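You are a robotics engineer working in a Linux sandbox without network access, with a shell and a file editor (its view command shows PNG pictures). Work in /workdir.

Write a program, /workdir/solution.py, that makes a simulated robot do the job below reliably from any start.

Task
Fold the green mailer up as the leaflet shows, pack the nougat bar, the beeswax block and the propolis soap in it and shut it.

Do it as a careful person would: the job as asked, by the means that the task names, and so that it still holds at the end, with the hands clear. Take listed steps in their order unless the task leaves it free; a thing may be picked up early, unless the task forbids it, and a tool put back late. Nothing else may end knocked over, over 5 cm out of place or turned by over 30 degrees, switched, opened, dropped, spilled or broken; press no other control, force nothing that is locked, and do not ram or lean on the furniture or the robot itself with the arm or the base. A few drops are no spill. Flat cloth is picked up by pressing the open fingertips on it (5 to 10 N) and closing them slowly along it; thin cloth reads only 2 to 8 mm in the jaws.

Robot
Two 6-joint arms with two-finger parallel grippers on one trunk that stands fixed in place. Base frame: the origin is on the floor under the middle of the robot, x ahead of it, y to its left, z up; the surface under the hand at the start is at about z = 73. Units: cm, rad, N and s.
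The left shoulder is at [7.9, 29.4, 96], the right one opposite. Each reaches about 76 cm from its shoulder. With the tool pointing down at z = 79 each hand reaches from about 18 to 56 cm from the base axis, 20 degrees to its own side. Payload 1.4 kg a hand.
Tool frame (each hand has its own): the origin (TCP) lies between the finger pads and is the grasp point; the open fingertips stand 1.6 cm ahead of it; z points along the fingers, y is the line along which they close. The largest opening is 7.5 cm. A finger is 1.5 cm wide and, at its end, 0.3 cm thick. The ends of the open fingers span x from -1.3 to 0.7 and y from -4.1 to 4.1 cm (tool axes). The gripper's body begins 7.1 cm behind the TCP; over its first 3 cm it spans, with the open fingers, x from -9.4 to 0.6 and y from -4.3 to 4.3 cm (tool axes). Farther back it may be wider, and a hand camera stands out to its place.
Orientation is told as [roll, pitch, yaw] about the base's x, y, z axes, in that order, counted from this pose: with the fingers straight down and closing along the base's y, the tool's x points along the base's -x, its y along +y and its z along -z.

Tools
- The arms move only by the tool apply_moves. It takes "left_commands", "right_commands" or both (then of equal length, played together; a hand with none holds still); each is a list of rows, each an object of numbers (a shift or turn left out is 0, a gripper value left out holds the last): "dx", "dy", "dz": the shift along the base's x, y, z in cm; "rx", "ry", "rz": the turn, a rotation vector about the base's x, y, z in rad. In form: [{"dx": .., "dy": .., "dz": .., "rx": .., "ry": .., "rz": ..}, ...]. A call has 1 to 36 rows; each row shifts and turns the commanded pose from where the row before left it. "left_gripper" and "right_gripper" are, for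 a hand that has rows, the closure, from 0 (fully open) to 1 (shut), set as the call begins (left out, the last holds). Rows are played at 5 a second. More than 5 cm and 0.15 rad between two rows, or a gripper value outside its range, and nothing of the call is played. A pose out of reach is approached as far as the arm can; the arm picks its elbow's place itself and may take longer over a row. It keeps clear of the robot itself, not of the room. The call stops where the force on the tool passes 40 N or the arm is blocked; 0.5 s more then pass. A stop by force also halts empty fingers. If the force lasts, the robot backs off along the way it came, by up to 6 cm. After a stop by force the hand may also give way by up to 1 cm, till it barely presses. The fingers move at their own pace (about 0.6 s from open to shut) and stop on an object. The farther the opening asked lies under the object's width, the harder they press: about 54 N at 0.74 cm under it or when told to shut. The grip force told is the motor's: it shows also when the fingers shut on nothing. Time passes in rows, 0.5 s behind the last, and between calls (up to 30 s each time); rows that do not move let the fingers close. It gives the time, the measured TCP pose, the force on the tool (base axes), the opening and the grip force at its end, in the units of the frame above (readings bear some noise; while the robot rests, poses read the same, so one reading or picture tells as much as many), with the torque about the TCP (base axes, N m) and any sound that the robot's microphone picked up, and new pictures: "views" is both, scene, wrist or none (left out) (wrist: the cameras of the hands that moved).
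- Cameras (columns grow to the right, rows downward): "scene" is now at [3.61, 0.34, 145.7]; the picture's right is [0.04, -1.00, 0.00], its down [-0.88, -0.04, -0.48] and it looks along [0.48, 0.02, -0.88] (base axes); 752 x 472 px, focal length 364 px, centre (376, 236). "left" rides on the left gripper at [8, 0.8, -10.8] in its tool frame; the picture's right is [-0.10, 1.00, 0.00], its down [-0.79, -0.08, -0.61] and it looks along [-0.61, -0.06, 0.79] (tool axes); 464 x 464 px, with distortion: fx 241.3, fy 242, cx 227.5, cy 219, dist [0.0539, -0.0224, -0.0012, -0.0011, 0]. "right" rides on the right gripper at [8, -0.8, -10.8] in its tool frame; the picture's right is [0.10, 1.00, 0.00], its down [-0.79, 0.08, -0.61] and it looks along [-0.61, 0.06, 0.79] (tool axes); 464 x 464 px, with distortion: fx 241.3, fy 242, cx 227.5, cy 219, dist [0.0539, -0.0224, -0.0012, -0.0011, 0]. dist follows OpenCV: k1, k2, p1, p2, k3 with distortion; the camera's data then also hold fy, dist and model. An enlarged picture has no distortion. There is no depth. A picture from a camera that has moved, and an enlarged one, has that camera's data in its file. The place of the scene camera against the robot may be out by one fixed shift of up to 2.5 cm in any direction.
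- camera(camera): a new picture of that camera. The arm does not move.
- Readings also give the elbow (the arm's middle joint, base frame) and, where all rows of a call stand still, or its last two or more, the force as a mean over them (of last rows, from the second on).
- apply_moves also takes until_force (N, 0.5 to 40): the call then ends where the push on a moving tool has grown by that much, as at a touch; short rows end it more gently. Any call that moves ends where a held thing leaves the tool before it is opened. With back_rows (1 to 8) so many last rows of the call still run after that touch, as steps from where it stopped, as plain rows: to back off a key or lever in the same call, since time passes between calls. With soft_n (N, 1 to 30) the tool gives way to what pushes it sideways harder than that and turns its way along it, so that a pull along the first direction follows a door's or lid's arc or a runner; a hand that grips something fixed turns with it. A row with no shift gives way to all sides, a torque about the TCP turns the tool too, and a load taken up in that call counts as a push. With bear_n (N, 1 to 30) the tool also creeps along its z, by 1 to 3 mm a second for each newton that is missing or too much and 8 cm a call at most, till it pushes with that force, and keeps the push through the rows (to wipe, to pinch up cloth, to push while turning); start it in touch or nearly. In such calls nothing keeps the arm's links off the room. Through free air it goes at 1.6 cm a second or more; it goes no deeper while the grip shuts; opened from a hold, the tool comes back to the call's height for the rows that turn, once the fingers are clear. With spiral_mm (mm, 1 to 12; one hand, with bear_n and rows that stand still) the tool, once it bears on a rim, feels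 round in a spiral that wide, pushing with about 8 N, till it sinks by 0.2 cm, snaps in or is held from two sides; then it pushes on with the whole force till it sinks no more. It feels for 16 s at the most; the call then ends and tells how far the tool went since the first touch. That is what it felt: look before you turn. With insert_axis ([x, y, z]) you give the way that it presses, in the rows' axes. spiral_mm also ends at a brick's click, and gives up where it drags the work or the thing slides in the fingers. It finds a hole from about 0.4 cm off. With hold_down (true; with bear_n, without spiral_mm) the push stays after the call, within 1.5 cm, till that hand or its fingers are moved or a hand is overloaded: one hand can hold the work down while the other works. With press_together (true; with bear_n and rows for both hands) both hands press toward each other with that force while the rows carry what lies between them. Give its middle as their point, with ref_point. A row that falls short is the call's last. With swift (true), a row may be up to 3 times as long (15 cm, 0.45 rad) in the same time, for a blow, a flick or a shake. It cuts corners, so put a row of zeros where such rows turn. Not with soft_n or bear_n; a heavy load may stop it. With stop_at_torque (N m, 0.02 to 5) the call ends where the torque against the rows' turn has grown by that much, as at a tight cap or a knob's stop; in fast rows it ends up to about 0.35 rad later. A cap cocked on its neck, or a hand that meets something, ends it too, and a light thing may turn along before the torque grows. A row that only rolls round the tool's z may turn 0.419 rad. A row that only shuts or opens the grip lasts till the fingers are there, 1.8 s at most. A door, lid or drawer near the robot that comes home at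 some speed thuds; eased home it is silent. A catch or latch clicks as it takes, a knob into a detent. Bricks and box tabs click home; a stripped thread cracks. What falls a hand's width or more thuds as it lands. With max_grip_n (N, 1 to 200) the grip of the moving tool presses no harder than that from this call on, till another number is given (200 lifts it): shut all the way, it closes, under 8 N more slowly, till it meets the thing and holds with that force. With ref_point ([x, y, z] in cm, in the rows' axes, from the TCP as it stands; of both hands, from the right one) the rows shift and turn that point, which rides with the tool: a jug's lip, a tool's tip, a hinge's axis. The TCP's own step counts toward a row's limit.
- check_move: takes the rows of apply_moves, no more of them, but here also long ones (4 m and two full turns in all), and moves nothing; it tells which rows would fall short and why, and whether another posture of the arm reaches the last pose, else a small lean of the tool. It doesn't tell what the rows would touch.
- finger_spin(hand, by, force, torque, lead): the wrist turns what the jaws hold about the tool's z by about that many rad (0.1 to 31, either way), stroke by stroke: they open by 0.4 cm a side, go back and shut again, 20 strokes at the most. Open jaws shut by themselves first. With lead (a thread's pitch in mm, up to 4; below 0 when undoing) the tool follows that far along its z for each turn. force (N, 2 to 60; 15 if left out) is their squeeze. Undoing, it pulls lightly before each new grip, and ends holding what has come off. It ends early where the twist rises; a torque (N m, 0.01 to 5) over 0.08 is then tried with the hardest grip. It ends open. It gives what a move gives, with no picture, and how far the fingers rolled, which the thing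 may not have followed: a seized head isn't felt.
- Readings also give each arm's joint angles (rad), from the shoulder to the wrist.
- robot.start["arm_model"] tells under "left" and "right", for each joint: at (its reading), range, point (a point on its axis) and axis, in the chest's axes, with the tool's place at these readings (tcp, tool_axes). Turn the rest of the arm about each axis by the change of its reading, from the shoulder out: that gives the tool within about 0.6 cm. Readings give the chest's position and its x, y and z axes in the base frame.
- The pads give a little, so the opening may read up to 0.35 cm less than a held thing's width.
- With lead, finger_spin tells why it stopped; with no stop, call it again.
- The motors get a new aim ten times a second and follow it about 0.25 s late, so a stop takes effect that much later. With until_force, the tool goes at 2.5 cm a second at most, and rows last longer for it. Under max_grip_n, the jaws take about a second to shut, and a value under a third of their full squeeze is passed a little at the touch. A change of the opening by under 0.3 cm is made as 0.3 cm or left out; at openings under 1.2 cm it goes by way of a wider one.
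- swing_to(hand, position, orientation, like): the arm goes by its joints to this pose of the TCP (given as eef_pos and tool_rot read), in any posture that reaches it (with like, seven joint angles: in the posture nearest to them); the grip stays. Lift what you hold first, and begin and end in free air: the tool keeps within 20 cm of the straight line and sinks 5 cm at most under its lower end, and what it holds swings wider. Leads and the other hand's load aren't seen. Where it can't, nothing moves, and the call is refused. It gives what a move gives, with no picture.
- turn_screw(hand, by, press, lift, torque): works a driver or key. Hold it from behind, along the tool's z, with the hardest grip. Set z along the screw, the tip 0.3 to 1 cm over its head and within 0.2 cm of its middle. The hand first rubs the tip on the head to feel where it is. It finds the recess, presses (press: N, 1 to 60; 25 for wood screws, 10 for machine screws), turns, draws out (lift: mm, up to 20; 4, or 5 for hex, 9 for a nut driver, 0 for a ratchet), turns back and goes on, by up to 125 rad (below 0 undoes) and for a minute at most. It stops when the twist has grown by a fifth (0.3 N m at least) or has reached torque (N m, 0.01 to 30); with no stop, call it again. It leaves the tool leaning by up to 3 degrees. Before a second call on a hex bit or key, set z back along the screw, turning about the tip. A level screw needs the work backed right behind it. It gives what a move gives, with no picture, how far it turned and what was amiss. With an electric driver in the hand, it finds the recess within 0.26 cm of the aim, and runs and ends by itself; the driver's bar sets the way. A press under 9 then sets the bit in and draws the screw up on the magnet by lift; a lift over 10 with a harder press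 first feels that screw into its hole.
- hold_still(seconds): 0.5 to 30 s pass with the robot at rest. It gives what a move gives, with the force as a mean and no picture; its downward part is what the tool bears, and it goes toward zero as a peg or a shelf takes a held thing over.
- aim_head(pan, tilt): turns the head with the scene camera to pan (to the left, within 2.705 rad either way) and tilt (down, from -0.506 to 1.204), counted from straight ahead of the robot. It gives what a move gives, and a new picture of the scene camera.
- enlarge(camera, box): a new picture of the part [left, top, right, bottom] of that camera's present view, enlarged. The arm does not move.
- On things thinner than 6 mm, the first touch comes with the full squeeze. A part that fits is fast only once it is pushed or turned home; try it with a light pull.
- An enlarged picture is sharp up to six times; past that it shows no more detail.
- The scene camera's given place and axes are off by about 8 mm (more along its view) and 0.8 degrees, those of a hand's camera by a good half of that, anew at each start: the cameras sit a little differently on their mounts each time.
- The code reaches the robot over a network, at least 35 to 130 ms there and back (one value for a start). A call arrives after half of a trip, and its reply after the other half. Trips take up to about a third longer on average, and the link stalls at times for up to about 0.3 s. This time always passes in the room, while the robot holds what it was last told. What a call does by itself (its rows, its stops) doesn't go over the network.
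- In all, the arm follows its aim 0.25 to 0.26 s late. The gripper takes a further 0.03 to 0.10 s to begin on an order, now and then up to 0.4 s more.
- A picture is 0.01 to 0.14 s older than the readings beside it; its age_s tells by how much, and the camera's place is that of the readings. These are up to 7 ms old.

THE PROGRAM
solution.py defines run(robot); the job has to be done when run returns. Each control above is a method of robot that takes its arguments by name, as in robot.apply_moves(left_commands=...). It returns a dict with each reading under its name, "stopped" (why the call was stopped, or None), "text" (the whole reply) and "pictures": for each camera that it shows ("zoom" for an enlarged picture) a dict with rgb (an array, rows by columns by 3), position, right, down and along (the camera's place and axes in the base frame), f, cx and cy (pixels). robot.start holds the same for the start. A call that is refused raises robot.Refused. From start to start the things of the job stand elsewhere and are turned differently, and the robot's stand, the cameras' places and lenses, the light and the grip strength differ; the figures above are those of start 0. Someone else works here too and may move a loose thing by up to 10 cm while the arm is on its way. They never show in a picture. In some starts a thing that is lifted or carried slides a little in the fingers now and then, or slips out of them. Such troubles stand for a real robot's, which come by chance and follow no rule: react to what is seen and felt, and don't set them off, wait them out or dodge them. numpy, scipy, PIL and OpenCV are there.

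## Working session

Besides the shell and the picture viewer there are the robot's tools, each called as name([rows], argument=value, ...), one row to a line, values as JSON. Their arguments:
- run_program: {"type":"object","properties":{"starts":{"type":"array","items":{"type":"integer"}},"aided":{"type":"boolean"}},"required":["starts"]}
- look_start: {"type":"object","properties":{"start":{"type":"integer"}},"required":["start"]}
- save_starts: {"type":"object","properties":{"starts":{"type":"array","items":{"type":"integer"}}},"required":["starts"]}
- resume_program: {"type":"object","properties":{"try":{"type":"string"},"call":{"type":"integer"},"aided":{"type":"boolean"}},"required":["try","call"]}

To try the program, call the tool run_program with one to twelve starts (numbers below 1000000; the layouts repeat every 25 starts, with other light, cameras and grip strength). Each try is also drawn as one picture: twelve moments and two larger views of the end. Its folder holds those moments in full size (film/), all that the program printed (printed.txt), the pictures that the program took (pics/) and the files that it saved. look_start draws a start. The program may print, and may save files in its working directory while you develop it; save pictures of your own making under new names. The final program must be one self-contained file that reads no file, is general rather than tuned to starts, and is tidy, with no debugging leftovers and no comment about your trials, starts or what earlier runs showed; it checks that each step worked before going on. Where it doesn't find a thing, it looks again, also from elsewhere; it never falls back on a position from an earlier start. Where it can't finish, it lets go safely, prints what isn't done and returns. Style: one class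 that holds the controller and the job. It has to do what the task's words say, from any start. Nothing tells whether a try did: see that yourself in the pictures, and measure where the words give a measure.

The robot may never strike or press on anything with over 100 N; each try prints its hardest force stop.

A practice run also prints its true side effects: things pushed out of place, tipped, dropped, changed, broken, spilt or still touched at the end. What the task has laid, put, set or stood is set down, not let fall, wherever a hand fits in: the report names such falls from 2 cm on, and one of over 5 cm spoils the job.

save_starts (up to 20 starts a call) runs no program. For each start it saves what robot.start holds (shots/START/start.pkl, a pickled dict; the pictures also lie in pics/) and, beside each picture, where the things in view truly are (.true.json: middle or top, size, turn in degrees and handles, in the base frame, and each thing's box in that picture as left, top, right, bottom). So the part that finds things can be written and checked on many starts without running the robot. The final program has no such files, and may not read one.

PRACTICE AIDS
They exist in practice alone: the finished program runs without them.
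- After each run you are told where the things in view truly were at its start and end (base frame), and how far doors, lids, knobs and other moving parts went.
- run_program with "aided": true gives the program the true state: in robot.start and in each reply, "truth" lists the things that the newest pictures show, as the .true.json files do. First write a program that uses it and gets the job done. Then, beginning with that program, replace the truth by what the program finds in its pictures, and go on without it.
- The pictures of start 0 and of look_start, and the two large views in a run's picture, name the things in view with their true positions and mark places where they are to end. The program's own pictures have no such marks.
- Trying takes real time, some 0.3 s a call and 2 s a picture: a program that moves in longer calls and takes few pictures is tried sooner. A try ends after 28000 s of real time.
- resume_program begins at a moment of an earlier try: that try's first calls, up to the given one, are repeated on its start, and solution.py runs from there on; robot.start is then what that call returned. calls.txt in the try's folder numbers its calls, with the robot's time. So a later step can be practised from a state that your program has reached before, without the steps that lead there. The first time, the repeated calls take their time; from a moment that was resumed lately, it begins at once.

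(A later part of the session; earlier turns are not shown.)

run_program(starts=[1000,1003,1005,1018,1007,1024])

```text
start 1000: the program ran to its end; ended at 810 s after 524 calls; force stops 0; side effects: none; picture: runs/167_start1000/film.png
truly, at the start (base frame, cm): green mailer middle [33.2, 1.4, 73.1], turned -114.0 degrees; nougat bar middle [45.2, 22.1, 73.8], turned -7.0 degrees; green mailer inside top [33.6, 1.3, 73.3], turned -114.0 degrees; beeswax block middle [60.1, 24.6, 73.8], turned -47.0 degrees; propolis soap middle [29.1, -28.7, 73.9], turned -76.0 degrees; green mailer right wall top middle [27.8, -10.9, 73.1], turned to -0.0 degrees (shut 90.0, open 0.0); green mailer right outer wall middle [28.9, -8.4, 73.1], turned to -0.0 degrees (shut 90.0, open 0.0); green mailer right inner wall middle [26.7, -13.3, 73.1], turned to 0.0 degrees (shut 90.0, open 0.0); green mailer right front ear middle [22.9, -4.9, 73.1], turned to -0.0 degrees (shut 90.0, open 0.0); green mailer left front ear middle [30.9, 13.3, 73.1], turned to -0.0 degrees (shut 90.0, open 0.0); green mailer right back ear middle [35.5, -10.5, 73.1], turned to 0.0 degrees (shut 90.0, open 0.0); green mailer left outer wall middle [37.5, 11.3, 73.1], turned to -0.0 degrees (shut 90.0, open 0.0); green mailer left wall top middle [38.6, 13.8, 73.1], turned to -0.0 degrees (shut 90.0, open 0.0); green mailer left inner wall middle [39.7, 16.2, 73.1], turned to 0.0 degrees (shut 90.0, open 0.0); green mailer front wall middle [26.8, 4.3, 73.1], turned to 0.0 degrees (shut 90.0, open 0.0); green mailer back wall middle [39.7, -1.4, 73.1], turned to -0.0 degrees (shut 90.0, open 0.0)
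truly, at the end (base frame, cm): green mailer middle [39.6, 0.2, 73.1], turned -88.0 degrees; green mailer left wall top middle [39.3, 8.2, 77.9], turned to 93.6 degrees (shut 90.0, open 0.0); green mailer right wall top middle [40.0, -7.8, 77.9], turned to 93.1 degrees (shut 90.0, open 0.0); green mailer left outer wall middle [39.3, 8.5, 75.6], turned to 89.4 degrees (shut 90.0, open 0.0); green mailer right outer wall middle [40.0, -8.2, 75.6], turned to 89.4 degrees (shut 90.0, open 0.0); green mailer right front ear middle [37.3, -7.9, 75.4], turned to 89.3 degrees (shut 90.0, open 0.0); green mailer left front ear middle [36.6, 8.1, 75.4], turned to 89.3 degrees (shut 90.0, open 0.0); green mailer left inner wall middle [39.3, 7.8, 75.6], turned to 85.5 degrees (shut 90.0, open 0.0); green mailer left lid wing middle [39.4, 7.4, 76.2], turned to 88.5 degrees (shut 90.0, open 0.0); green mailer right inner wall middle [40.0, -7.5, 75.6], turned to 86.1 degrees (shut 90.0, open 0.0); green mailer right lid wing middle [40.0, -7.1, 76.2], turned to 88.5 degrees (shut 90.0, open 0.0); green mailer lid middle [39.7, 0.2, 77.9], turned to 89.9 degrees (shut 90.0, open 0.0); green mailer tuck flap middle [35.3, 0.0, 75.8], turned to 89.6 degrees (shut 90.0, open 0.0); green mailer front wall middle [35.0, 0.0, 75.5], turned to 89.6 degrees (shut 90.0, open 0.0); green mailer back wall middle [44.2, 0.4, 75.6], turned to 90.9 degrees (shut 90.0, open 0.0); leaflet middle [69.1, -12.5, 86.3], turned -92.0 degrees
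truly, parts that move: green mailer right wall top turns from 90 (shut) to 0 (open) degrees: -0 at the start, -0 to 94.4 on the way, 93.1 at the end; green mailer right outer wall turns from 90 (shut) to 0 (open) degrees: -0 at the start, -0 to 92.4 on the way, 89.4 at the end; green mailer right inner wall turns from 90 (shut) to 0 (open) degrees: 0 at the start, 0 to 110.7 on the way, 86.1 at the end; green mailer right front ear turns from 90 (shut) to 0 (open) degrees: -0 at the start, -13.3 to 147.5 on the way, 89.3 at the end; green mailer left front ear turns from 90 (shut) to 0 (open) degrees: -0 at the start, -13.3 to 143.9 on the way, 89.3 at the end; green mailer right back ear turns from 90 (shut) to 0 (open) degrees: 0 at the start, -6.3 to 138.2 on the way, 89.3 at the end; green mailer left outer wall turns from 90 (shut) to 0 (open) degrees: -0 at the start, -0 to 90.6 on the way, 89.4 at the end; green mailer left wall top turns from 90 (shut) to 0 (open) degrees: -0 at the start, -0 to 99.3 on the way, 93.6 at the end
trying again: the mailer has moved

start 1003: the program ran to its end; ended at 748 s after 500 calls; force stops 0; side effects: none; picture: runs/167_start1003/film.png
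truly, at the start (base frame, cm): green mailer middle [38.0, -0.6, 73.1], turned -79.0 degrees; nougat bar middle [59.1, 16.4, 73.8], turned 119.0 degrees; green mailer inside top [38.3, -0.6, 73.3], turned -79.0 degrees; beeswax block middle [46.9, 19.9, 73.8], turned -128.0 degrees; propolis soap middle [57.5, -19.3, 73.9], turned 123.0 degrees; green mailer right front ear middle [33.1, -11.8, 73.1], turned to -0.0 degrees (shut 90.0, open 0.0); green mailer right outer wall middle [40.1, -11.2, 73.1], turned to -0.0 degrees (shut 90.0, open 0.0); green mailer right wall top middle [40.6, -13.9, 73.1], turned to -0.0 degrees (shut 90.0, open 0.0); green mailer front wall middle [31.1, -2.0, 73.1], turned to 0.0 degrees (shut 90.0, open 0.0); green mailer right inner wall middle [41.1, -16.5, 73.1], turned to 0.0 degrees (shut 90.0, open 0.0); green mailer right back ear middle [46.7, -9.0, 73.1], turned to 0.0 degrees (shut 90.0, open 0.0); green mailer back wall middle [44.9, 0.8, 73.1], turned to -0.0 degrees (shut 90.0, open 0.0); green mailer left front ear middle [29.2, 7.8, 73.1], turned to -0.0 degrees (shut 90.0, open 0.0); green mailer left outer wall middle [35.8, 9.9, 73.1], turned to -0.0 degrees (shut 90.0, open 0.0); green mailer right lid wing middle [53.4, -6.6, 73.1], turned to 0.0 degrees (shut 90.0, open 0.0); green mailer lid middle [51.6, 2.1, 73.1], turned to -0.0 degrees (shut 90.0, open 0.0)
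truly, at the end (base frame, cm): green mailer middle [38.5, 0.5, 73.1], turned -93.0 degrees; green mailer inside top [38.9, 0.5, 73.3], turned -93.0 degrees; green mailer left wall top middle [38.9, 8.5, 77.9], turned to 94.2 degrees (shut 90.0, open 0.0); green mailer right wall top middle [38.0, -7.5, 77.9], turned to 92.9 degrees (shut 90.0, open 0.0); green mailer left outer wall middle [38.9, 8.8, 75.6], turned to 89.4 degrees (shut 90.0, open 0.0); green mailer left front ear middle [36.2, 8.6, 75.4], turned to 89.3 degrees (shut 90.0, open 0.0); green mailer right outer wall middle [38.0, -7.9, 75.6], turned to 89.4 degrees (shut 90.0, open 0.0); green mailer left inner wall middle [38.9, 8.1, 75.6], turned to 84.9 degrees (shut 90.0, open 0.0); green mailer left lid wing middle [38.9, 7.7, 76.0], turned to 88.6 degrees (shut 90.0, open 0.0); green mailer right inner wall middle [38.1, -7.1, 75.6], turned to 86.3 degrees (shut 90.0, open 0.0); green mailer right front ear middle [35.3, -7.4, 75.4], turned to 89.3 degrees (shut 90.0, open 0.0); green mailer right lid wing middle [38.2, -6.7, 76.0], turned to 88.6 degrees (shut 90.0, open 0.0); green mailer lid middle [38.5, 0.5, 77.7], turned to 91.5 degrees (shut 90.0, open 0.0); green mailer front wall middle [33.8, 0.7, 75.5], turned to 89.1 degrees (shut 90.0, open 0.0); green mailer tuck flap middle [34.1, 0.7, 75.4], turned to 88.0 degrees (shut 90.0, open 0.0); green mailer back wall middle [43.0, 0.2, 75.6], turned to 91.4 degrees (shut 90.0, open 0.0)
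truly, parts that move: green mailer right front ear turns from 90 (shut) to 0 (open) degrees: -0 at the start, -15.3 to 140.9 on the way, 89.3 at the end; green mailer right outer wall turns from 90 (shut) to 0 (open) degrees: -0 at the start, -0 to 92.9 on the way, 89.4 at the end; green mailer right wall top turns from 90 (shut) to 0 (open) degrees: -0 at the start, -0 to 94.7 on the way, 92.9 at the end; green mailer front wall turns from 90 (shut) to 0 (open) degrees: 0 at the start, 0 to 142.6 on the way, 89.1 at the end; green mailer right inner wall turns from 90 (shut) to 0 (open) degrees: 0 at the start, 0 to 110.6 on the way, 86.3 at the end; green mailer right back ear turns from 90 (shut) to 0 (open) degrees: 0 at the start, -3.6 to 139.2 on the way, 89.3 at the end; green mailer back wall turns from 90 (shut) to 0 (open) degrees: -0 at the start, -0 to 136.7 on the way, 91.4 at the end; green mailer left front ear turns from 90 (shut) to 0 (open) degrees: -0 at the start, -15.3 to 139.6 on the way, 89.3 at the end
trying again: a move was stopped (stopped in row 5 (left hand): the held thing left the tool; the commanded pose is now the measured one)

start 1005: the program ran to its end; ended at 761 s after 482 calls; force stops 0; side effects: none; picture: runs/167_start1005/film.png
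truly, at the start (base frame, cm): green mailer middle [28.6, 1.9, 73.1], turned -35.0 degrees; nougat bar middle [24.1, 32.1, 73.8], turned 110.0 degrees; green mailer inside top [28.8, 2.2, 73.3], turned -35.0 degrees; beeswax block middle [38.4, 32.1, 73.8], turned 17.0 degrees; propolis soap middle [19.1, -16.4, 73.9], turned 0.0 degrees; green mailer front wall middle [24.5, -3.8, 73.1], turned to 0.0 degrees (shut 90.0, open 0.0); green mailer back wall middle [32.6, 7.7, 73.1], turned to -0.0 degrees (shut 90.0, open 0.0); green mailer right front ear middle [32.7, -9.5, 73.1], turned to -0.0 degrees (shut 90.0, open 0.0); green mailer right outer wall middle [37.4, -4.3, 73.1], turned to -0.0 degrees (shut 90.0, open 0.0); green mailer left front ear middle [16.4, 2.0, 73.1], turned to -0.0 degrees (shut 90.0, open 0.0); green mailer left outer wall middle [19.8, 8.1, 73.1], turned to -0.0 degrees (shut 90.0, open 0.0); green mailer tuck flap middle [40.3, 18.7, 73.1], turned to -0.0 degrees (shut 90.0, open 0.0); green mailer right wall top middle [39.6, -5.8, 73.1], turned to -0.0 degrees (shut 90.0, open 0.0); green mailer right back ear middle [40.7, 1.8, 73.1], turned to 0.0 degrees (shut 90.0, open 0.0); green mailer left lid wing middle [29.3, 18.5, 73.1], turned to 0.0 degrees (shut 90.0, open 0.0); green mailer left back ear middle [24.4, 13.3, 73.1], turned to 0.0 degrees (shut 90.0, open 0.0)
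truly, at the end (base frame, cm): green mailer middle [38.9, 0.8, 73.1], turned -87.0 degrees; green mailer left wall top middle [38.4, 8.8, 77.9], turned to 94.4 degrees (shut 90.0, open 0.0); green mailer left outer wall middle [38.4, 9.1, 75.6], turned to 89.4 degrees (shut 90.0, open 0.0); green mailer right wall top middle [39.3, -7.2, 77.9], turned to 93.1 degrees (shut 90.0, open 0.0); green mailer left inner wall middle [38.4, 8.4, 75.6], turned to 84.7 degrees (shut 90.0, open 0.0); green mailer left front ear middle [35.7, 8.6, 75.4], turned to 89.3 degrees (shut 90.0, open 0.0); green mailer left lid wing middle [38.5, 8.0, 76.0], turned to 88.6 degrees (shut 90.0, open 0.0); green mailer right outer wall middle [39.4, -7.5, 75.6], turned to 89.4 degrees (shut 90.0, open 0.0); green mailer right front ear middle [36.6, -7.4, 75.4], turned to 89.3 degrees (shut 90.0, open 0.0); green mailer right inner wall middle [39.3, -6.8, 75.6], turned to 86.0 degrees (shut 90.0, open 0.0); green mailer right lid wing middle [39.4, -6.4, 76.0], turned to 88.6 degrees (shut 90.0, open 0.0); green mailer lid middle [38.9, 0.8, 77.7], turned to 91.5 degrees (shut 90.0, open 0.0); green mailer back wall middle [43.4, 1.1, 75.6], turned to 91.4 degrees (shut 90.0, open 0.0); green mailer tuck flap middle [34.5, 0.5, 75.4], turned to 88.0 degrees (shut 90.0, open 0.0); green mailer front wall middle [34.2, 0.5, 75.5], turned to 89.1 degrees (shut 90.0, open 0.0); leaflet middle [69.7, 3.3, 86.3], turned -100.0 degrees
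truly, parts that move: green mailer front wall turns from 90 (shut) to 0 (open) degrees: 0 at the start, 0 to 141.5 on the way, 89.1 at the end; green mailer back wall turns from 90 (shut) to 0 (open) degrees: -0 at the start, -0.1 to 137.3 on the way, 91.4 at the end; green mailer right front ear turns from 90 (shut) to 0 (open) degrees: -0 at the start, -12.7 to 144.1 on the way, 89.3 at the end; green mailer right outer wall turns from 90 (shut) to 0 (open) degrees: -0 at the start, -0 to 92.1 on the way, 89.4 at the end; green mailer left front ear turns from 90 (shut) to 0 (open) degrees: -0 at the start, -12.7 to 146.3 on the way, 89.3 at the end; green mailer left outer wall turns from 90 (shut) to 0 (open) degrees: -0 at the start, -0 to 90.6 on the way, 89.4 at the end; green mailer tuck flap turns from 90 (shut) to 0 (open) degrees: -0 at the start, -17.2 to 127.4 on the way, 88 at the end; green mailer right wall top turns from 90 (shut) to 0 (open) degrees: -0 at the start, -0.4 to 94.2 on the way, 93.1 at the end
trying again: a move was stopped (stopped in row 1 (left hand): the held thing left the tool; the commanded pose is now the measured one)

start 1018: the program ran to its end; ended at 703 s after 454 calls; force stops 0; side effects: none; picture: runs/167_start1018/film.png
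truly, at the start (base frame, cm): green mailer middle [47.8, -5.4, 73.1], turned 9.0 degrees; nougat bar middle [63.6, 17.9, 73.8], turned -167.0 degrees; green mailer inside top [47.7, -5.0, 73.3], turned 9.0 degrees; beeswax block middle [50.0, 23.9, 73.8], turned -156.0 degrees; propolis soap middle [42.7, -33.5, 73.9], turned 118.0 degrees; green mailer left front ear middle [38.9, -13.7, 73.1], turned to -0.0 degrees (shut 90.0, open 0.0); green mailer left lid wing middle [36.9, 7.1, 73.1], turned to 0.0 degrees (shut 90.0, open 0.0); green mailer tuck flap middle [44.8, 14.8, 73.1], turned to -0.0 degrees (shut 90.0, open 0.0); green mailer left wall top middle [34.4, -7.4, 73.1], turned to -0.0 degrees (shut 90.0, open 0.0); green mailer left inner wall middle [31.8, -7.8, 73.1], turned to 0.0 degrees (shut 90.0, open 0.0); green mailer left outer wall middle [37.1, -7.0, 73.1], turned to -0.0 degrees (shut 90.0, open 0.0); green mailer lid middle [45.7, 8.4, 73.1], turned to -0.0 degrees (shut 90.0, open 0.0); green mailer front wall middle [48.8, -12.4, 73.1], turned to 0.0 degrees (shut 90.0, open 0.0); green mailer left back ear middle [36.9, -0.1, 73.1], turned to 0.0 degrees (shut 90.0, open 0.0); green mailer back wall middle [46.7, 1.6, 73.1], turned to -0.0 degrees (shut 90.0, open 0.0); green mailer right lid wing middle [54.5, 9.7, 73.1], turned to 0.0 degrees (shut 90.0, open 0.0)
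truly, at the end (base frame, cm): green mailer middle [39.5, -0.7, 73.1], turned -90.0 degrees; green mailer right wall top middle [39.4, -8.7, 77.9], turned to 92.7 degrees (shut 90.0, open 0.0); green mailer left wall top middle [39.5, 7.4, 77.9], turned to 94.8 degrees (shut 90.0, open 0.0); green mailer right outer wall middle [39.4, -9.0, 75.6], turned to 89.4 degrees (shut 90.0, open 0.0); green mailer left outer wall middle [39.5, 7.7, 75.6], turned to 89.4 degrees (shut 90.0, open 0.0); green mailer right front ear middle [36.7, -8.7, 75.4], turned to 89.3 degrees (shut 90.0, open 0.0); green mailer left front ear middle [36.8, 7.4, 75.4], turned to 89.4 degrees (shut 90.0, open 0.0); green mailer right inner wall middle [39.4, -8.3, 75.6], turned to 86.5 degrees (shut 90.0, open 0.0); green mailer right lid wing middle [39.5, -7.9, 76.1], turned to 88.6 degrees (shut 90.0, open 0.0); green mailer left inner wall middle [39.5, 7.0, 75.6], turned to 84.3 degrees (shut 90.0, open 0.0); green mailer left lid wing middle [39.6, 6.6, 76.1], turned to 88.6 degrees (shut 90.0, open 0.0); green mailer lid middle [39.6, -0.7, 77.8], turned to 91.5 degrees (shut 90.0, open 0.0); green mailer tuck flap middle [35.1, -0.7, 75.5], turned to 87.9 degrees (shut 90.0, open 0.0); green mailer front wall middle [34.8, -0.6, 75.5], turned to 89.4 degrees (shut 90.0, open 0.0); green mailer back wall middle [44.1, -0.7, 75.6], turned to 91.0 degrees (shut 90.0, open 0.0)
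truly, parts that move: green mailer left front ear turns from 90 (shut) to 0 (open) degrees: -0 at the start, -13 to 146.4 on the way, 89.4 at the end; green mailer left lid wing turns from 90 (shut) to 0 (open) degrees: 0 at the start, -3.1 to 135.1 on the way, 88.6 at the end; green mailer tuck flap turns from 90 (shut) to 0 (open) degrees: -0 at the start, -16.4 to 123.5 on the way, 87.9 at the end; green mailer left wall top turns from 90 (shut) to 0 (open) degrees: -0 at the start, -0 to 99.2 on the way, 94.8 at the end; green mailer left inner wall turns from 90 (shut) to 0 (open) degrees: 0 at the start, 0 to 94.7 on the way, 84.3 at the end; green mailer left outer wall turns from 90 (shut) to 0 (open) degrees: -0 at the start, -0 to 90.6 on the way, 89.4 at the end; green mailer lid turns from 90 (shut) to 0 (open) degrees: -0 at the start, -40.7 to 91.5 on the way, 91.5 at the end; green mailer front wall turns from 90 (shut) to 0 (open) degrees: 0 at the start, 0 to 141.4 on the way, 89.4 at the end

start 1007: the program ran to its end; ended at 739 s after 460 calls; force stops 0; side effects: none; picture: runs/167_start1007/film.png
truly, at the start (base frame, cm): green mailer middle [55.6, 11.7, 73.1], turned 114.0 degrees; nougat bar middle [50.1, 41.1, 73.8], turned 12.0 degrees; green mailer inside top [55.2, 11.6, 73.3], turned 114.0 degrees; beeswax block middle [39.9, 31.5, 73.8], turned 146.0 degrees; propolis soap middle [44.3, -8.9, 73.9], turned -162.0 degrees; green mailer right inner wall middle [49.1, 26.5, 73.1], turned to 0.0 degrees (shut 90.0, open 0.0); green mailer tuck flap middle [36.8, 3.5, 73.1], turned to -0.0 degrees (shut 90.0, open 0.0); green mailer right back ear middle [45.3, 18.1, 73.1], turned to 0.0 degrees (shut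 90.0, open 0.0); green mailer right wall top middle [50.2, 24.1, 73.1], turned to -0.0 degrees (shut 90.0, open 0.0); green mailer right lid wing middle [39.2, 14.3, 73.1], turned to 0.0 degrees (shut 90.0, open 0.0); green mailer right outer wall middle [51.3, 21.6, 73.1], turned to -0.0 degrees (shut 90.0, open 0.0); green mailer lid middle [42.8, 6.1, 73.1], turned to -0.0 degrees (shut 90.0, open 0.0); green mailer left lid wing middle [46.3, -2.0, 73.1], turned to 0.0 degrees (shut 90.0, open 0.0); green mailer right front ear middle [57.9, 23.6, 73.1], turned to -0.0 degrees (shut 90.0, open 0.0); green mailer back wall middle [49.1, 8.9, 73.1], turned to -0.0 degrees (shut 90.0, open 0.0); green mailer left back ear middle [53.3, -0.2, 73.1], turned to 0.0 degrees (shut 90.0, open 0.0)
truly, at the end (base frame, cm): green mailer middle [39.5, 0.5, 73.1], turned -91.0 degrees; green mailer left wall top middle [39.7, 8.5, 77.9], turned to 94.4 degrees (shut 90.0, open 0.0); green mailer right wall top middle [39.4, -7.5, 77.9], turned to 93.8 degrees (shut 90.0, open 0.0); green mailer left outer wall middle [39.7, 8.8, 75.6], turned to 89.4 degrees (shut 90.0, open 0.0); green mailer left front ear middle [37.0, 8.6, 75.4], turned to 89.3 degrees (shut 90.0, open 0.0); green mailer right outer wall middle [39.4, -7.9, 75.6], turned to 89.4 degrees (shut 90.0, open 0.0); green mailer right front ear middle [36.7, -7.5, 75.4], turned to 89.3 degrees (shut 90.0, open 0.0); green mailer left inner wall middle [39.7, 8.1, 75.6], turned to 84.7 degrees (shut 90.0, open 0.0); green mailer left lid wing middle [39.7, 7.7, 76.0], turned to 88.6 degrees (shut 90.0, open 0.0); green mailer right inner wall middle [39.4, -7.1, 75.6], turned to 85.4 degrees (shut 90.0, open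 0.0); green mailer right lid wing middle [39.5, -6.7, 76.0], turned to 88.6 degrees (shut 90.0, open 0.0); green mailer lid middle [39.6, 0.5, 77.7], turned to 91.5 degrees (shut 90.0, open 0.0); green mailer front wall middle [34.9, 0.6, 75.5], turned to 89.2 degrees (shut 90.0, open 0.0); green mailer tuck flap middle [35.2, 0.5, 75.4], turned to 87.9 degrees (shut 90.0, open 0.0); green mailer back wall middle [44.1, 0.4, 75.6], turned to 91.4 degrees (shut 90.0, open 0.0)
truly, parts that move: green mailer right inner wall turns from 90 (shut) to 0 (open) degrees: 0 at the start, 0 to 109.4 on the way, 85.4 at the end; green mailer tuck flap turns from 90 (shut) to 0 (open) degrees: -0 at the start, -16.5 to 116.2 on the way, 87.9 at the end; green mailer right back ear turns from 90 (shut) to 0 (open) degrees: 0 at the start, -9.9 to 139.8 on the way, 89.3 at the end; green mailer right wall top turns from 90 (shut) to 0 (open) degrees: -0 at the start, -0 to 94.7 on the way, 93.8 at the end; green mailer right lid wing turns from 90 (shut) to 0 (open) degrees: 0 at the start, -0.8 to 134.9 on the way, 88.6 at the end; green mailer right outer wall turns from 90 (shut) to 0 (open) degrees: -0 at the start, -0 to 92.4 on the way, 89.4 at the end; green mailer lid turns from 90 (shut) to 0 (open) degrees: -0 at the start, -42.6 to 91.5 on the way, 91.5 at the end; green mailer left lid wing turns from 90 (shut) to 0 (open) degrees: 0 at the start, -6.9 to 134.9 on the way, 88.6 at the end

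start 1024: the program ran to its end; ended at 705 s after 476 calls; force stops 0; side effects: none; picture: runs/167_start1024/film.png
truly, at the start (base frame, cm): green mailer middle [33.4, -1.7, 73.1], turned -111.0 degrees; nougat bar middle [32.3, 23.6, 73.8], turned -120.0 degrees; green mailer inside top [33.7, -1.9, 73.3], turned -111.0 degrees; beeswax block middle [20.9, 15.3, 73.8], turned -113.0 degrees; propolis soap middle [30.1, -31.7, 73.9], turned -99.0 degrees; green mailer left front ear middle [30.5, 10.1, 73.1], turned to -0.0 degrees (shut 90.0, open 0.0); green mailer left outer wall middle [37.2, 8.3, 73.1], turned to -0.0 degrees (shut 90.0, open 0.0); green mailer left wall top middle [38.2, 10.9, 73.1], turned to -0.0 degrees (shut 90.0, open 0.0); green mailer left inner wall middle [39.1, 13.4, 73.1], turned to 0.0 degrees (shut 90.0, open 0.0); green mailer front wall middle [26.8, 0.8, 73.1], turned to 0.0 degrees (shut 90.0, open 0.0); green mailer left back ear middle [43.4, 5.1, 73.1], turned to 0.0 degrees (shut 90.0, open 0.0); green mailer back wall middle [39.9, -4.2, 73.1], turned to -0.0 degrees (shut 90.0, open 0.0); green mailer right wall top middle [28.5, -14.3, 73.1], turned to -0.0 degrees (shut 90.0, open 0.0); green mailer right outer wall middle [29.5, -11.7, 73.1], turned to -0.0 degrees (shut 90.0, open 0.0); green mailer right inner wall middle [27.6, -16.8, 73.1], turned to 0.0 degrees (shut 90.0, open 0.0); green mailer right back ear middle [36.2, -13.5, 73.1], turned to 0.0 degrees (shut 90.0, open 0.0)
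truly, at the end (base frame, cm): green mailer middle [38.9, 0.1, 73.1], turned -87.0 degrees; green mailer right wall top middle [39.4, -7.9, 77.9], turned to 93.1 degrees (shut 90.0, open 0.0); green mailer right outer wall middle [39.4, -8.2, 75.6], turned to 89.4 degrees (shut 90.0, open 0.0); green mailer left wall top middle [38.5, 8.1, 77.9], turned to 94.6 degrees (shut 90.0, open 0.0); green mailer right front ear middle [36.7, -8.0, 75.4], turned to 89.3 degrees (shut 90.0, open 0.0); green mailer right inner wall middle [39.3, -7.5, 75.6], turned to 86.1 degrees (shut 90.0, open 0.0); green mailer right lid wing middle [39.4, -7.1, 76.0], turned to 88.6 degrees (shut 90.0, open 0.0); green mailer left outer wall middle [38.5, 8.4, 75.6], turned to 89.4 degrees (shut 90.0, open 0.0); green mailer left front ear middle [35.8, 8.0, 75.4], turned to 89.3 degrees (shut 90.0, open 0.0); green mailer left inner wall middle [38.5, 7.7, 75.6], turned to 84.5 degrees (shut 90.0, open 0.0); green mailer left lid wing middle [38.6, 7.3, 76.1], turned to 88.6 degrees (shut 90.0, open 0.0); green mailer lid middle [39.0, 0.1, 77.7], turned to 91.5 degrees (shut 90.0, open 0.0); green mailer tuck flap middle [34.6, -0.1, 75.5], turned to 88.0 degrees (shut 90.0, open 0.0); green mailer front wall middle [34.3, -0.1, 75.5], turned to 89.3 degrees (shut 90.0, open 0.0); green mailer back wall middle [43.5, 0.3, 75.6], turned to 91.2 degrees (shut 90.0, open 0.0); leaflet middle [75.1, -10.2, 86.3], turned -93.0 degrees
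truly, parts that move: green mailer left front ear turns from 90 (shut) to 0 (open) degrees: -0 at the start, -8.4 to 148.9 on the way, 89.3 at the end; green mailer left outer wall turns from 90 (shut) to 0 (open) degrees: -0 at the start, -0 to 90.6 on the way, 89.4 at the end; green mailer left wall top turns from 90 (shut) to 0 (open) degrees: -0 at the start, -0 to 99.3 on the way, 94.6 at the end; green mailer left inner wall turns from 90 (shut) to 0 (open) degrees: 0 at the start, 0 to 93.7 on the way, 84.5 at the end; green mailer front wall turns from 90 (shut) to 0 (open) degrees: 0 at the start, 0 to 139.5 on the way, 89.3 at the end; green mailer left back ear turns from 90 (shut) to 0 (open) degrees: 0 at the start, -9.6 to 132.2 on the way, 89.3 at the end; green mailer back wall turns from 90 (shut) to 0 (open) degrees: -0 at the start, -0 to 138.2 on the way, 91.2 at the end; green mailer right wall top turns from 90 (shut) to 0 (open) degrees: -0 at the start, -0 to 94.5 on the way, 93.1 at the end
```

```bash
cd /workdir; ls runs/167_start1000/film; ls runs/167_start1000/pics | tail -30 | tr '\n' ' '; cat my/mont.py; for d in runs/166_* runs/167_*; do echo $d $(ls $d/pics | grep -c png) $(cat $d/printed.txt | cut -c1-100); done
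```

```text
00_0s.png
01_30s.png
02_62s.png
03_106s.png
04_138s.png
05_218s.png
06_302s.png
07_444s.png
08_520s.png
09_587s.png
10_678s.png
11_810s.png
514_left.json 514_left.png 516_zoom.json 516_zoom.png 526_zoom.json 526_zoom.png 528_zoom.json 528_zoom.png 535_right.json 535_right.png 536_zoom.json 536_zoom.png 556_zoom.json 556_zoom.png 558_left.json 558_left.png 560_zoom.json 560_zoom.png 567_zoom.json 567_zoom.png 569_left.json 569_left.png 571_zoom.json 571_zoom.png 572_zoom.json 572_zoom.png 573_zoom.json 573_zoom.png 574_zoom.json 574_zoom.png import sys,glob,numpy as np
from PIL import Image, ImageDraw
# usage: mont.py cols width gamma files...
cols,w,g=int(sys.argv[1]),int(sys.argv[2]),float(sys.argv[3]); fs=sys.argv[4:]
ims=[Image.open(f).convert('RGB') for f in fs]
h=int(w*min(i.height/i.width for i in ims))
M=Image.new('RGB',(cols*w,h*((len(ims)+cols-1)//cols)))
for k,(f,i) in enumerate(zip(fs,ims)):
    s=min(w/i.width,h/i.height); i=i.resize((int(i.width*s),int(i.height*s)),Image.LANCZOS)
    i=Image.fromarray((255*(np.asarray(i)/255.)**g).astype(np.uint8))
    ImageDraw.Draw(i).text((3,3),f.split('/')[-1][:-4],fill=(255,255,0))
    M.paste(i,((k%cols)*w,(k//cols)*h))
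M.save('/workdir/my/m.png')
runs/166_start1001 98
runs/166_start1008 102 trying again: a move was stopped (stopped in row 9 (left hand): the held thing left the tool; the co
runs/166_start1019 97
runs/166_start1021 102
runs/166_start1022 94
runs/166_start1023 98
runs/167_start1000 110 trying again: the mailer has moved
runs/167_start1003 104 trying again: a move was stopped (stopped in row 5 (left hand): the held thing left the tool; the co
runs/167_start1005 102 trying again: a move was stopped (stopped in row 1 (left hand): the held thing left the tool; the co
runs/167_start1007 98
runs/167_start1018 96
runs/167_start1024 100
```

```bash
cd /workdir && tail -60 runs/167_start1000/calls.txt | cut -c1-60 | paste - - - 
```

```text
465 720.7 s apply_moves	466 720.8 s camera	467 723.8 s apply_moves
468 723.9 s enlarge	469 726.2 s apply_moves	470 729.2 s apply_moves
471 730.6 s apply_moves	472 733.0 s apply_moves	473 735.4 s apply_moves
474 736.8 s apply_moves	475 738.2 s apply_moves	476 739.4 s apply_moves
477 742.4 s apply_moves	478 742.5 s enlarge	479 745.0 s apply_moves
480 745.1 s enlarge	481 746.3 s apply_moves	482 748.1 s apply_moves
483 751.1 s apply_moves	484 753.0 s apply_moves	485 754.8 s apply_moves
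486 754.9 s camera	487 755.4 s enlarge	488 757.8 s apply_moves
489 760.0 s apply_moves	490 761.4 s apply_moves	491 763.2 s apply_moves
492 765.6 s apply_moves	493 767.5 s apply_moves	494 768.5 s apply_moves
495 769.9 s apply_moves	496 771.3 s apply_moves	497 772.7 s apply_moves
498 774.1 s apply_moves	499 775.5 s apply_moves	500 776.9 s apply_moves
501 778.3 s apply_moves	502 779.7 s apply_moves	503 781.6 s apply_moves
504 783.4 s apply_moves	505 785.0 s apply_moves	506 787.0 s apply_moves
507 787.1 s enlarge	508 789.1 s apply_moves	509 789.2 s camera
510 792.2 s apply_moves	511 792.3 s enlarge	512 794.1 s apply_moves
513 795.1 s apply_moves	514 797.0 s apply_moves	515 800.0 s apply_moves
516 802.3 s apply_moves	517 802.4 s enlarge	518 805.2 s apply_moves
519 805.3 s camera	520 808.4 s apply_moves	521 808.5 s enlarge
522 808.8 s enlarge	523 809.3 s enlarge	524 809.9 s enlarge
```

```bash
cd /workdir && python - <<'E'
import glob, json, numpy as np
from PIL import Image, ImageDraw
ds=sorted(glob.glob('runs/166_*'))+sorted(glob.glob('runs/167_*'))
W=212
M=Image.new('RGB',(6*W,4*W))
for k,d in enumerate(ds):
    zs=sorted(glob.glob(d+'/pics/*_zoom.png'))
    # zoom with most orange+yellow pixels among the later half
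    best=None
    for z in zs[len(zs)//2:]:
        import cv2
        a=np.asarray(Image.open(z).convert('RGB'))
        h=cv2.cvtColor(a,cv2.COLOR_RGB2HSV)
        g=((h[...,0]>35)&(h[...,0]<95)&(h[...,1]>50)).astype(np.uint8)
        n,l,st,_=cv2.connectedComponentsWithStats(g)
        if n<2: continue
        i=1+np.argmax(st[1:,4]); c=cv2.findContours((l==i).astype(np.uint8),cv2.RETR_EXTERNAL,cv2.CHAIN_APPROX_SIMPLE)[0]
        f=np.zeros_like(g); cv2.drawContours(f,c,-1,1,-1)
        s=((f>0)&(g==0)&(h[...,2]>90)).mean()
        if best is None or s>best[0]: best=(s,z)
    for r,z in enumerate((best[1],zs[-1])):
        i=Image.open(z).convert('RGB'); s=min(W/i.width,W/i.height); i=i.resize((int(i.width*s),int(i.height*s)),Image.LANCZOS)
        i=Image.fromarray((255*(np.asarray(i)/255.)**0.75).astype(np.uint8))
        ImageDraw.Draw(i).text((3,3),d[-4:]+' '+z.split('/')[-1][:3],fill=(255,255,0))
        M.paste(i,((k%6)*W,((k//6)*2+r)*W))
M.save('my/m.png')
E
```

```text
(no output)
```

View /workdir/my/m.png

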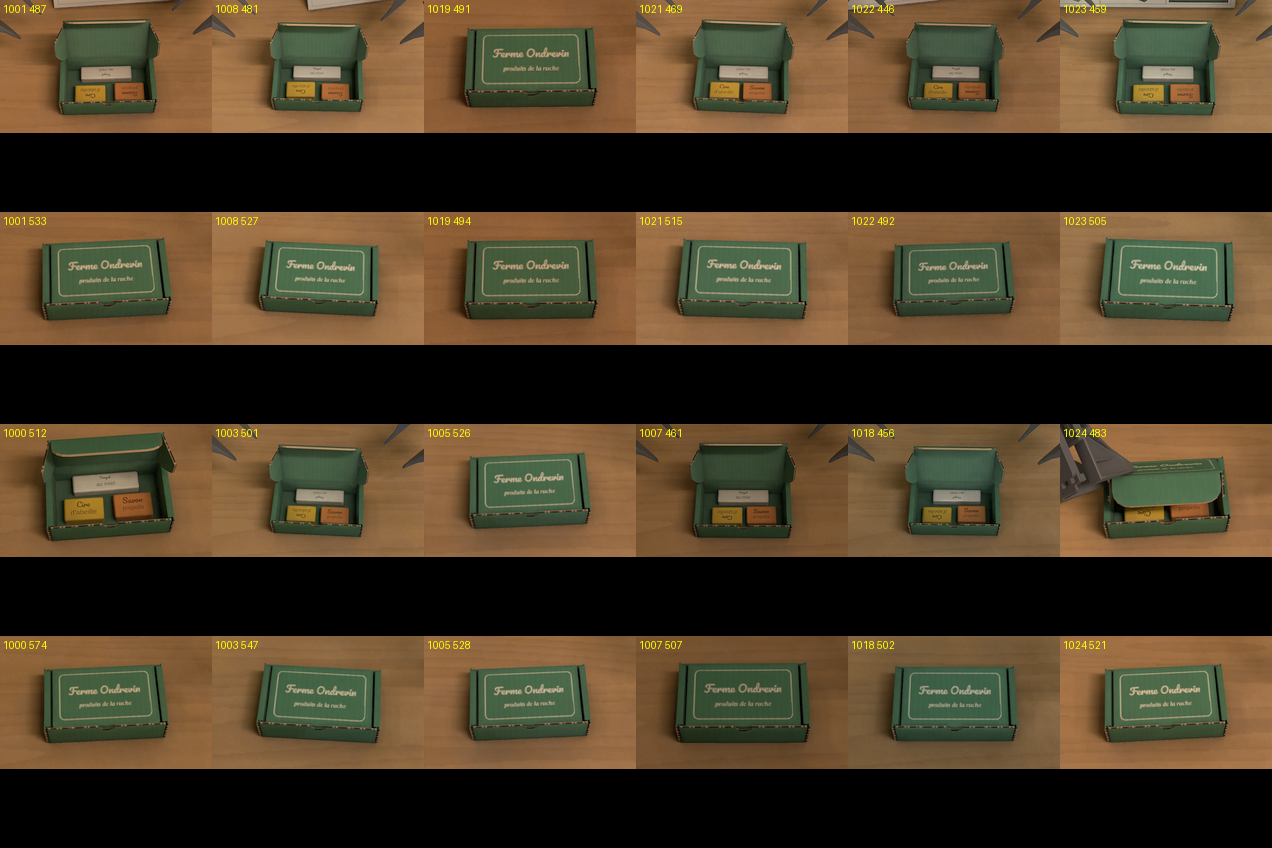

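```bash
cd /workdir && python - <<'E'
import glob
out=[]
for d in ('runs/166_start1019','runs/167_start1005','runs/167_start1024'):
    zs=sorted(glob.glob(d+'/pics/*_zoom.png'))
    n=int(zs[-1].split('/')[-1][:3])
    c=[z for z in zs if int(z.split('/')[-1][:3])<=n-46]
    out.append(c[-1])
import os
os.system('python my/mont.py 3 330 0.75 '+' '.join(out))
E
grep -n "the mailer has moved" -B22 -A6 solution.py | head -120
```

```text
1861-                self.tuck_flap()
1862-            elif not self.flap_is_in():
1863-                self.catch_lid()
1864-                self.tuck_flap()
1865-            if self.flap_is_in():
1866-                self.press_lid()
1867-
1868-        def is_shut():
1869-            return self.box["lid"] > 83 and self.flap_is_in() and not any(map(self.in_box, GOODS))
1870-
1871-        squeezes = iter((7.1, 6.8, 7.3, 6.9, 7.1))
1872-        self.repeat(close, is_shut, self.look_at_lid, tries=5)
1873-        self.todo.remove("shut the mailer")
1874-
1875-    # ---------------------------------------------------------------- the job
1876-
1877-    def check_place(self, limit, ranges=None, **expected):
1878-        """Look again, and fail if the mailer is no longer where the hands expect it."""
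1879-        before = self.box_place()
1880-        self.look(ranges, **expected)
1881-        shift = wrap(self.box_place() - before)
1882-        if np.hypot(*shift[:2]) + abs(shift[2]) / 6 > limit:
1883:            raise Failure("the mailer has moved")
1884-
1885-    def withdraw(self, side, distance, spread=0):
1886-        """Draw the hand back along its fingers, first leaning it by `spread` away from the other arm."""
1887-        place, axes, _ = self.aim[side]
1888-        leaned = swung(Pose(place, axes), place, np.array([1.0, 0, 0]), side * spread)
1889-        self.move({side: [leaned] * bool(spread) + [shifted(leaned, -distance * axes[:, 2])]})
```

View /workdir/my/m.png

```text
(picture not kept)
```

```bash
cd /workdir && for d in runs/166_start1008 runs/167_start1003 runs/167_start1005; do echo $d; grep -n -i "stop\|left the" $d/calls.txt | head -5; done; head -3 runs/167_start1003/calls.txt
```

```text
runs/166_start1008
runs/167_start1003
runs/167_start1005
1 0.8 s swing_to
2 1.5 s swing_to
3 3.7 s apply_moves
```

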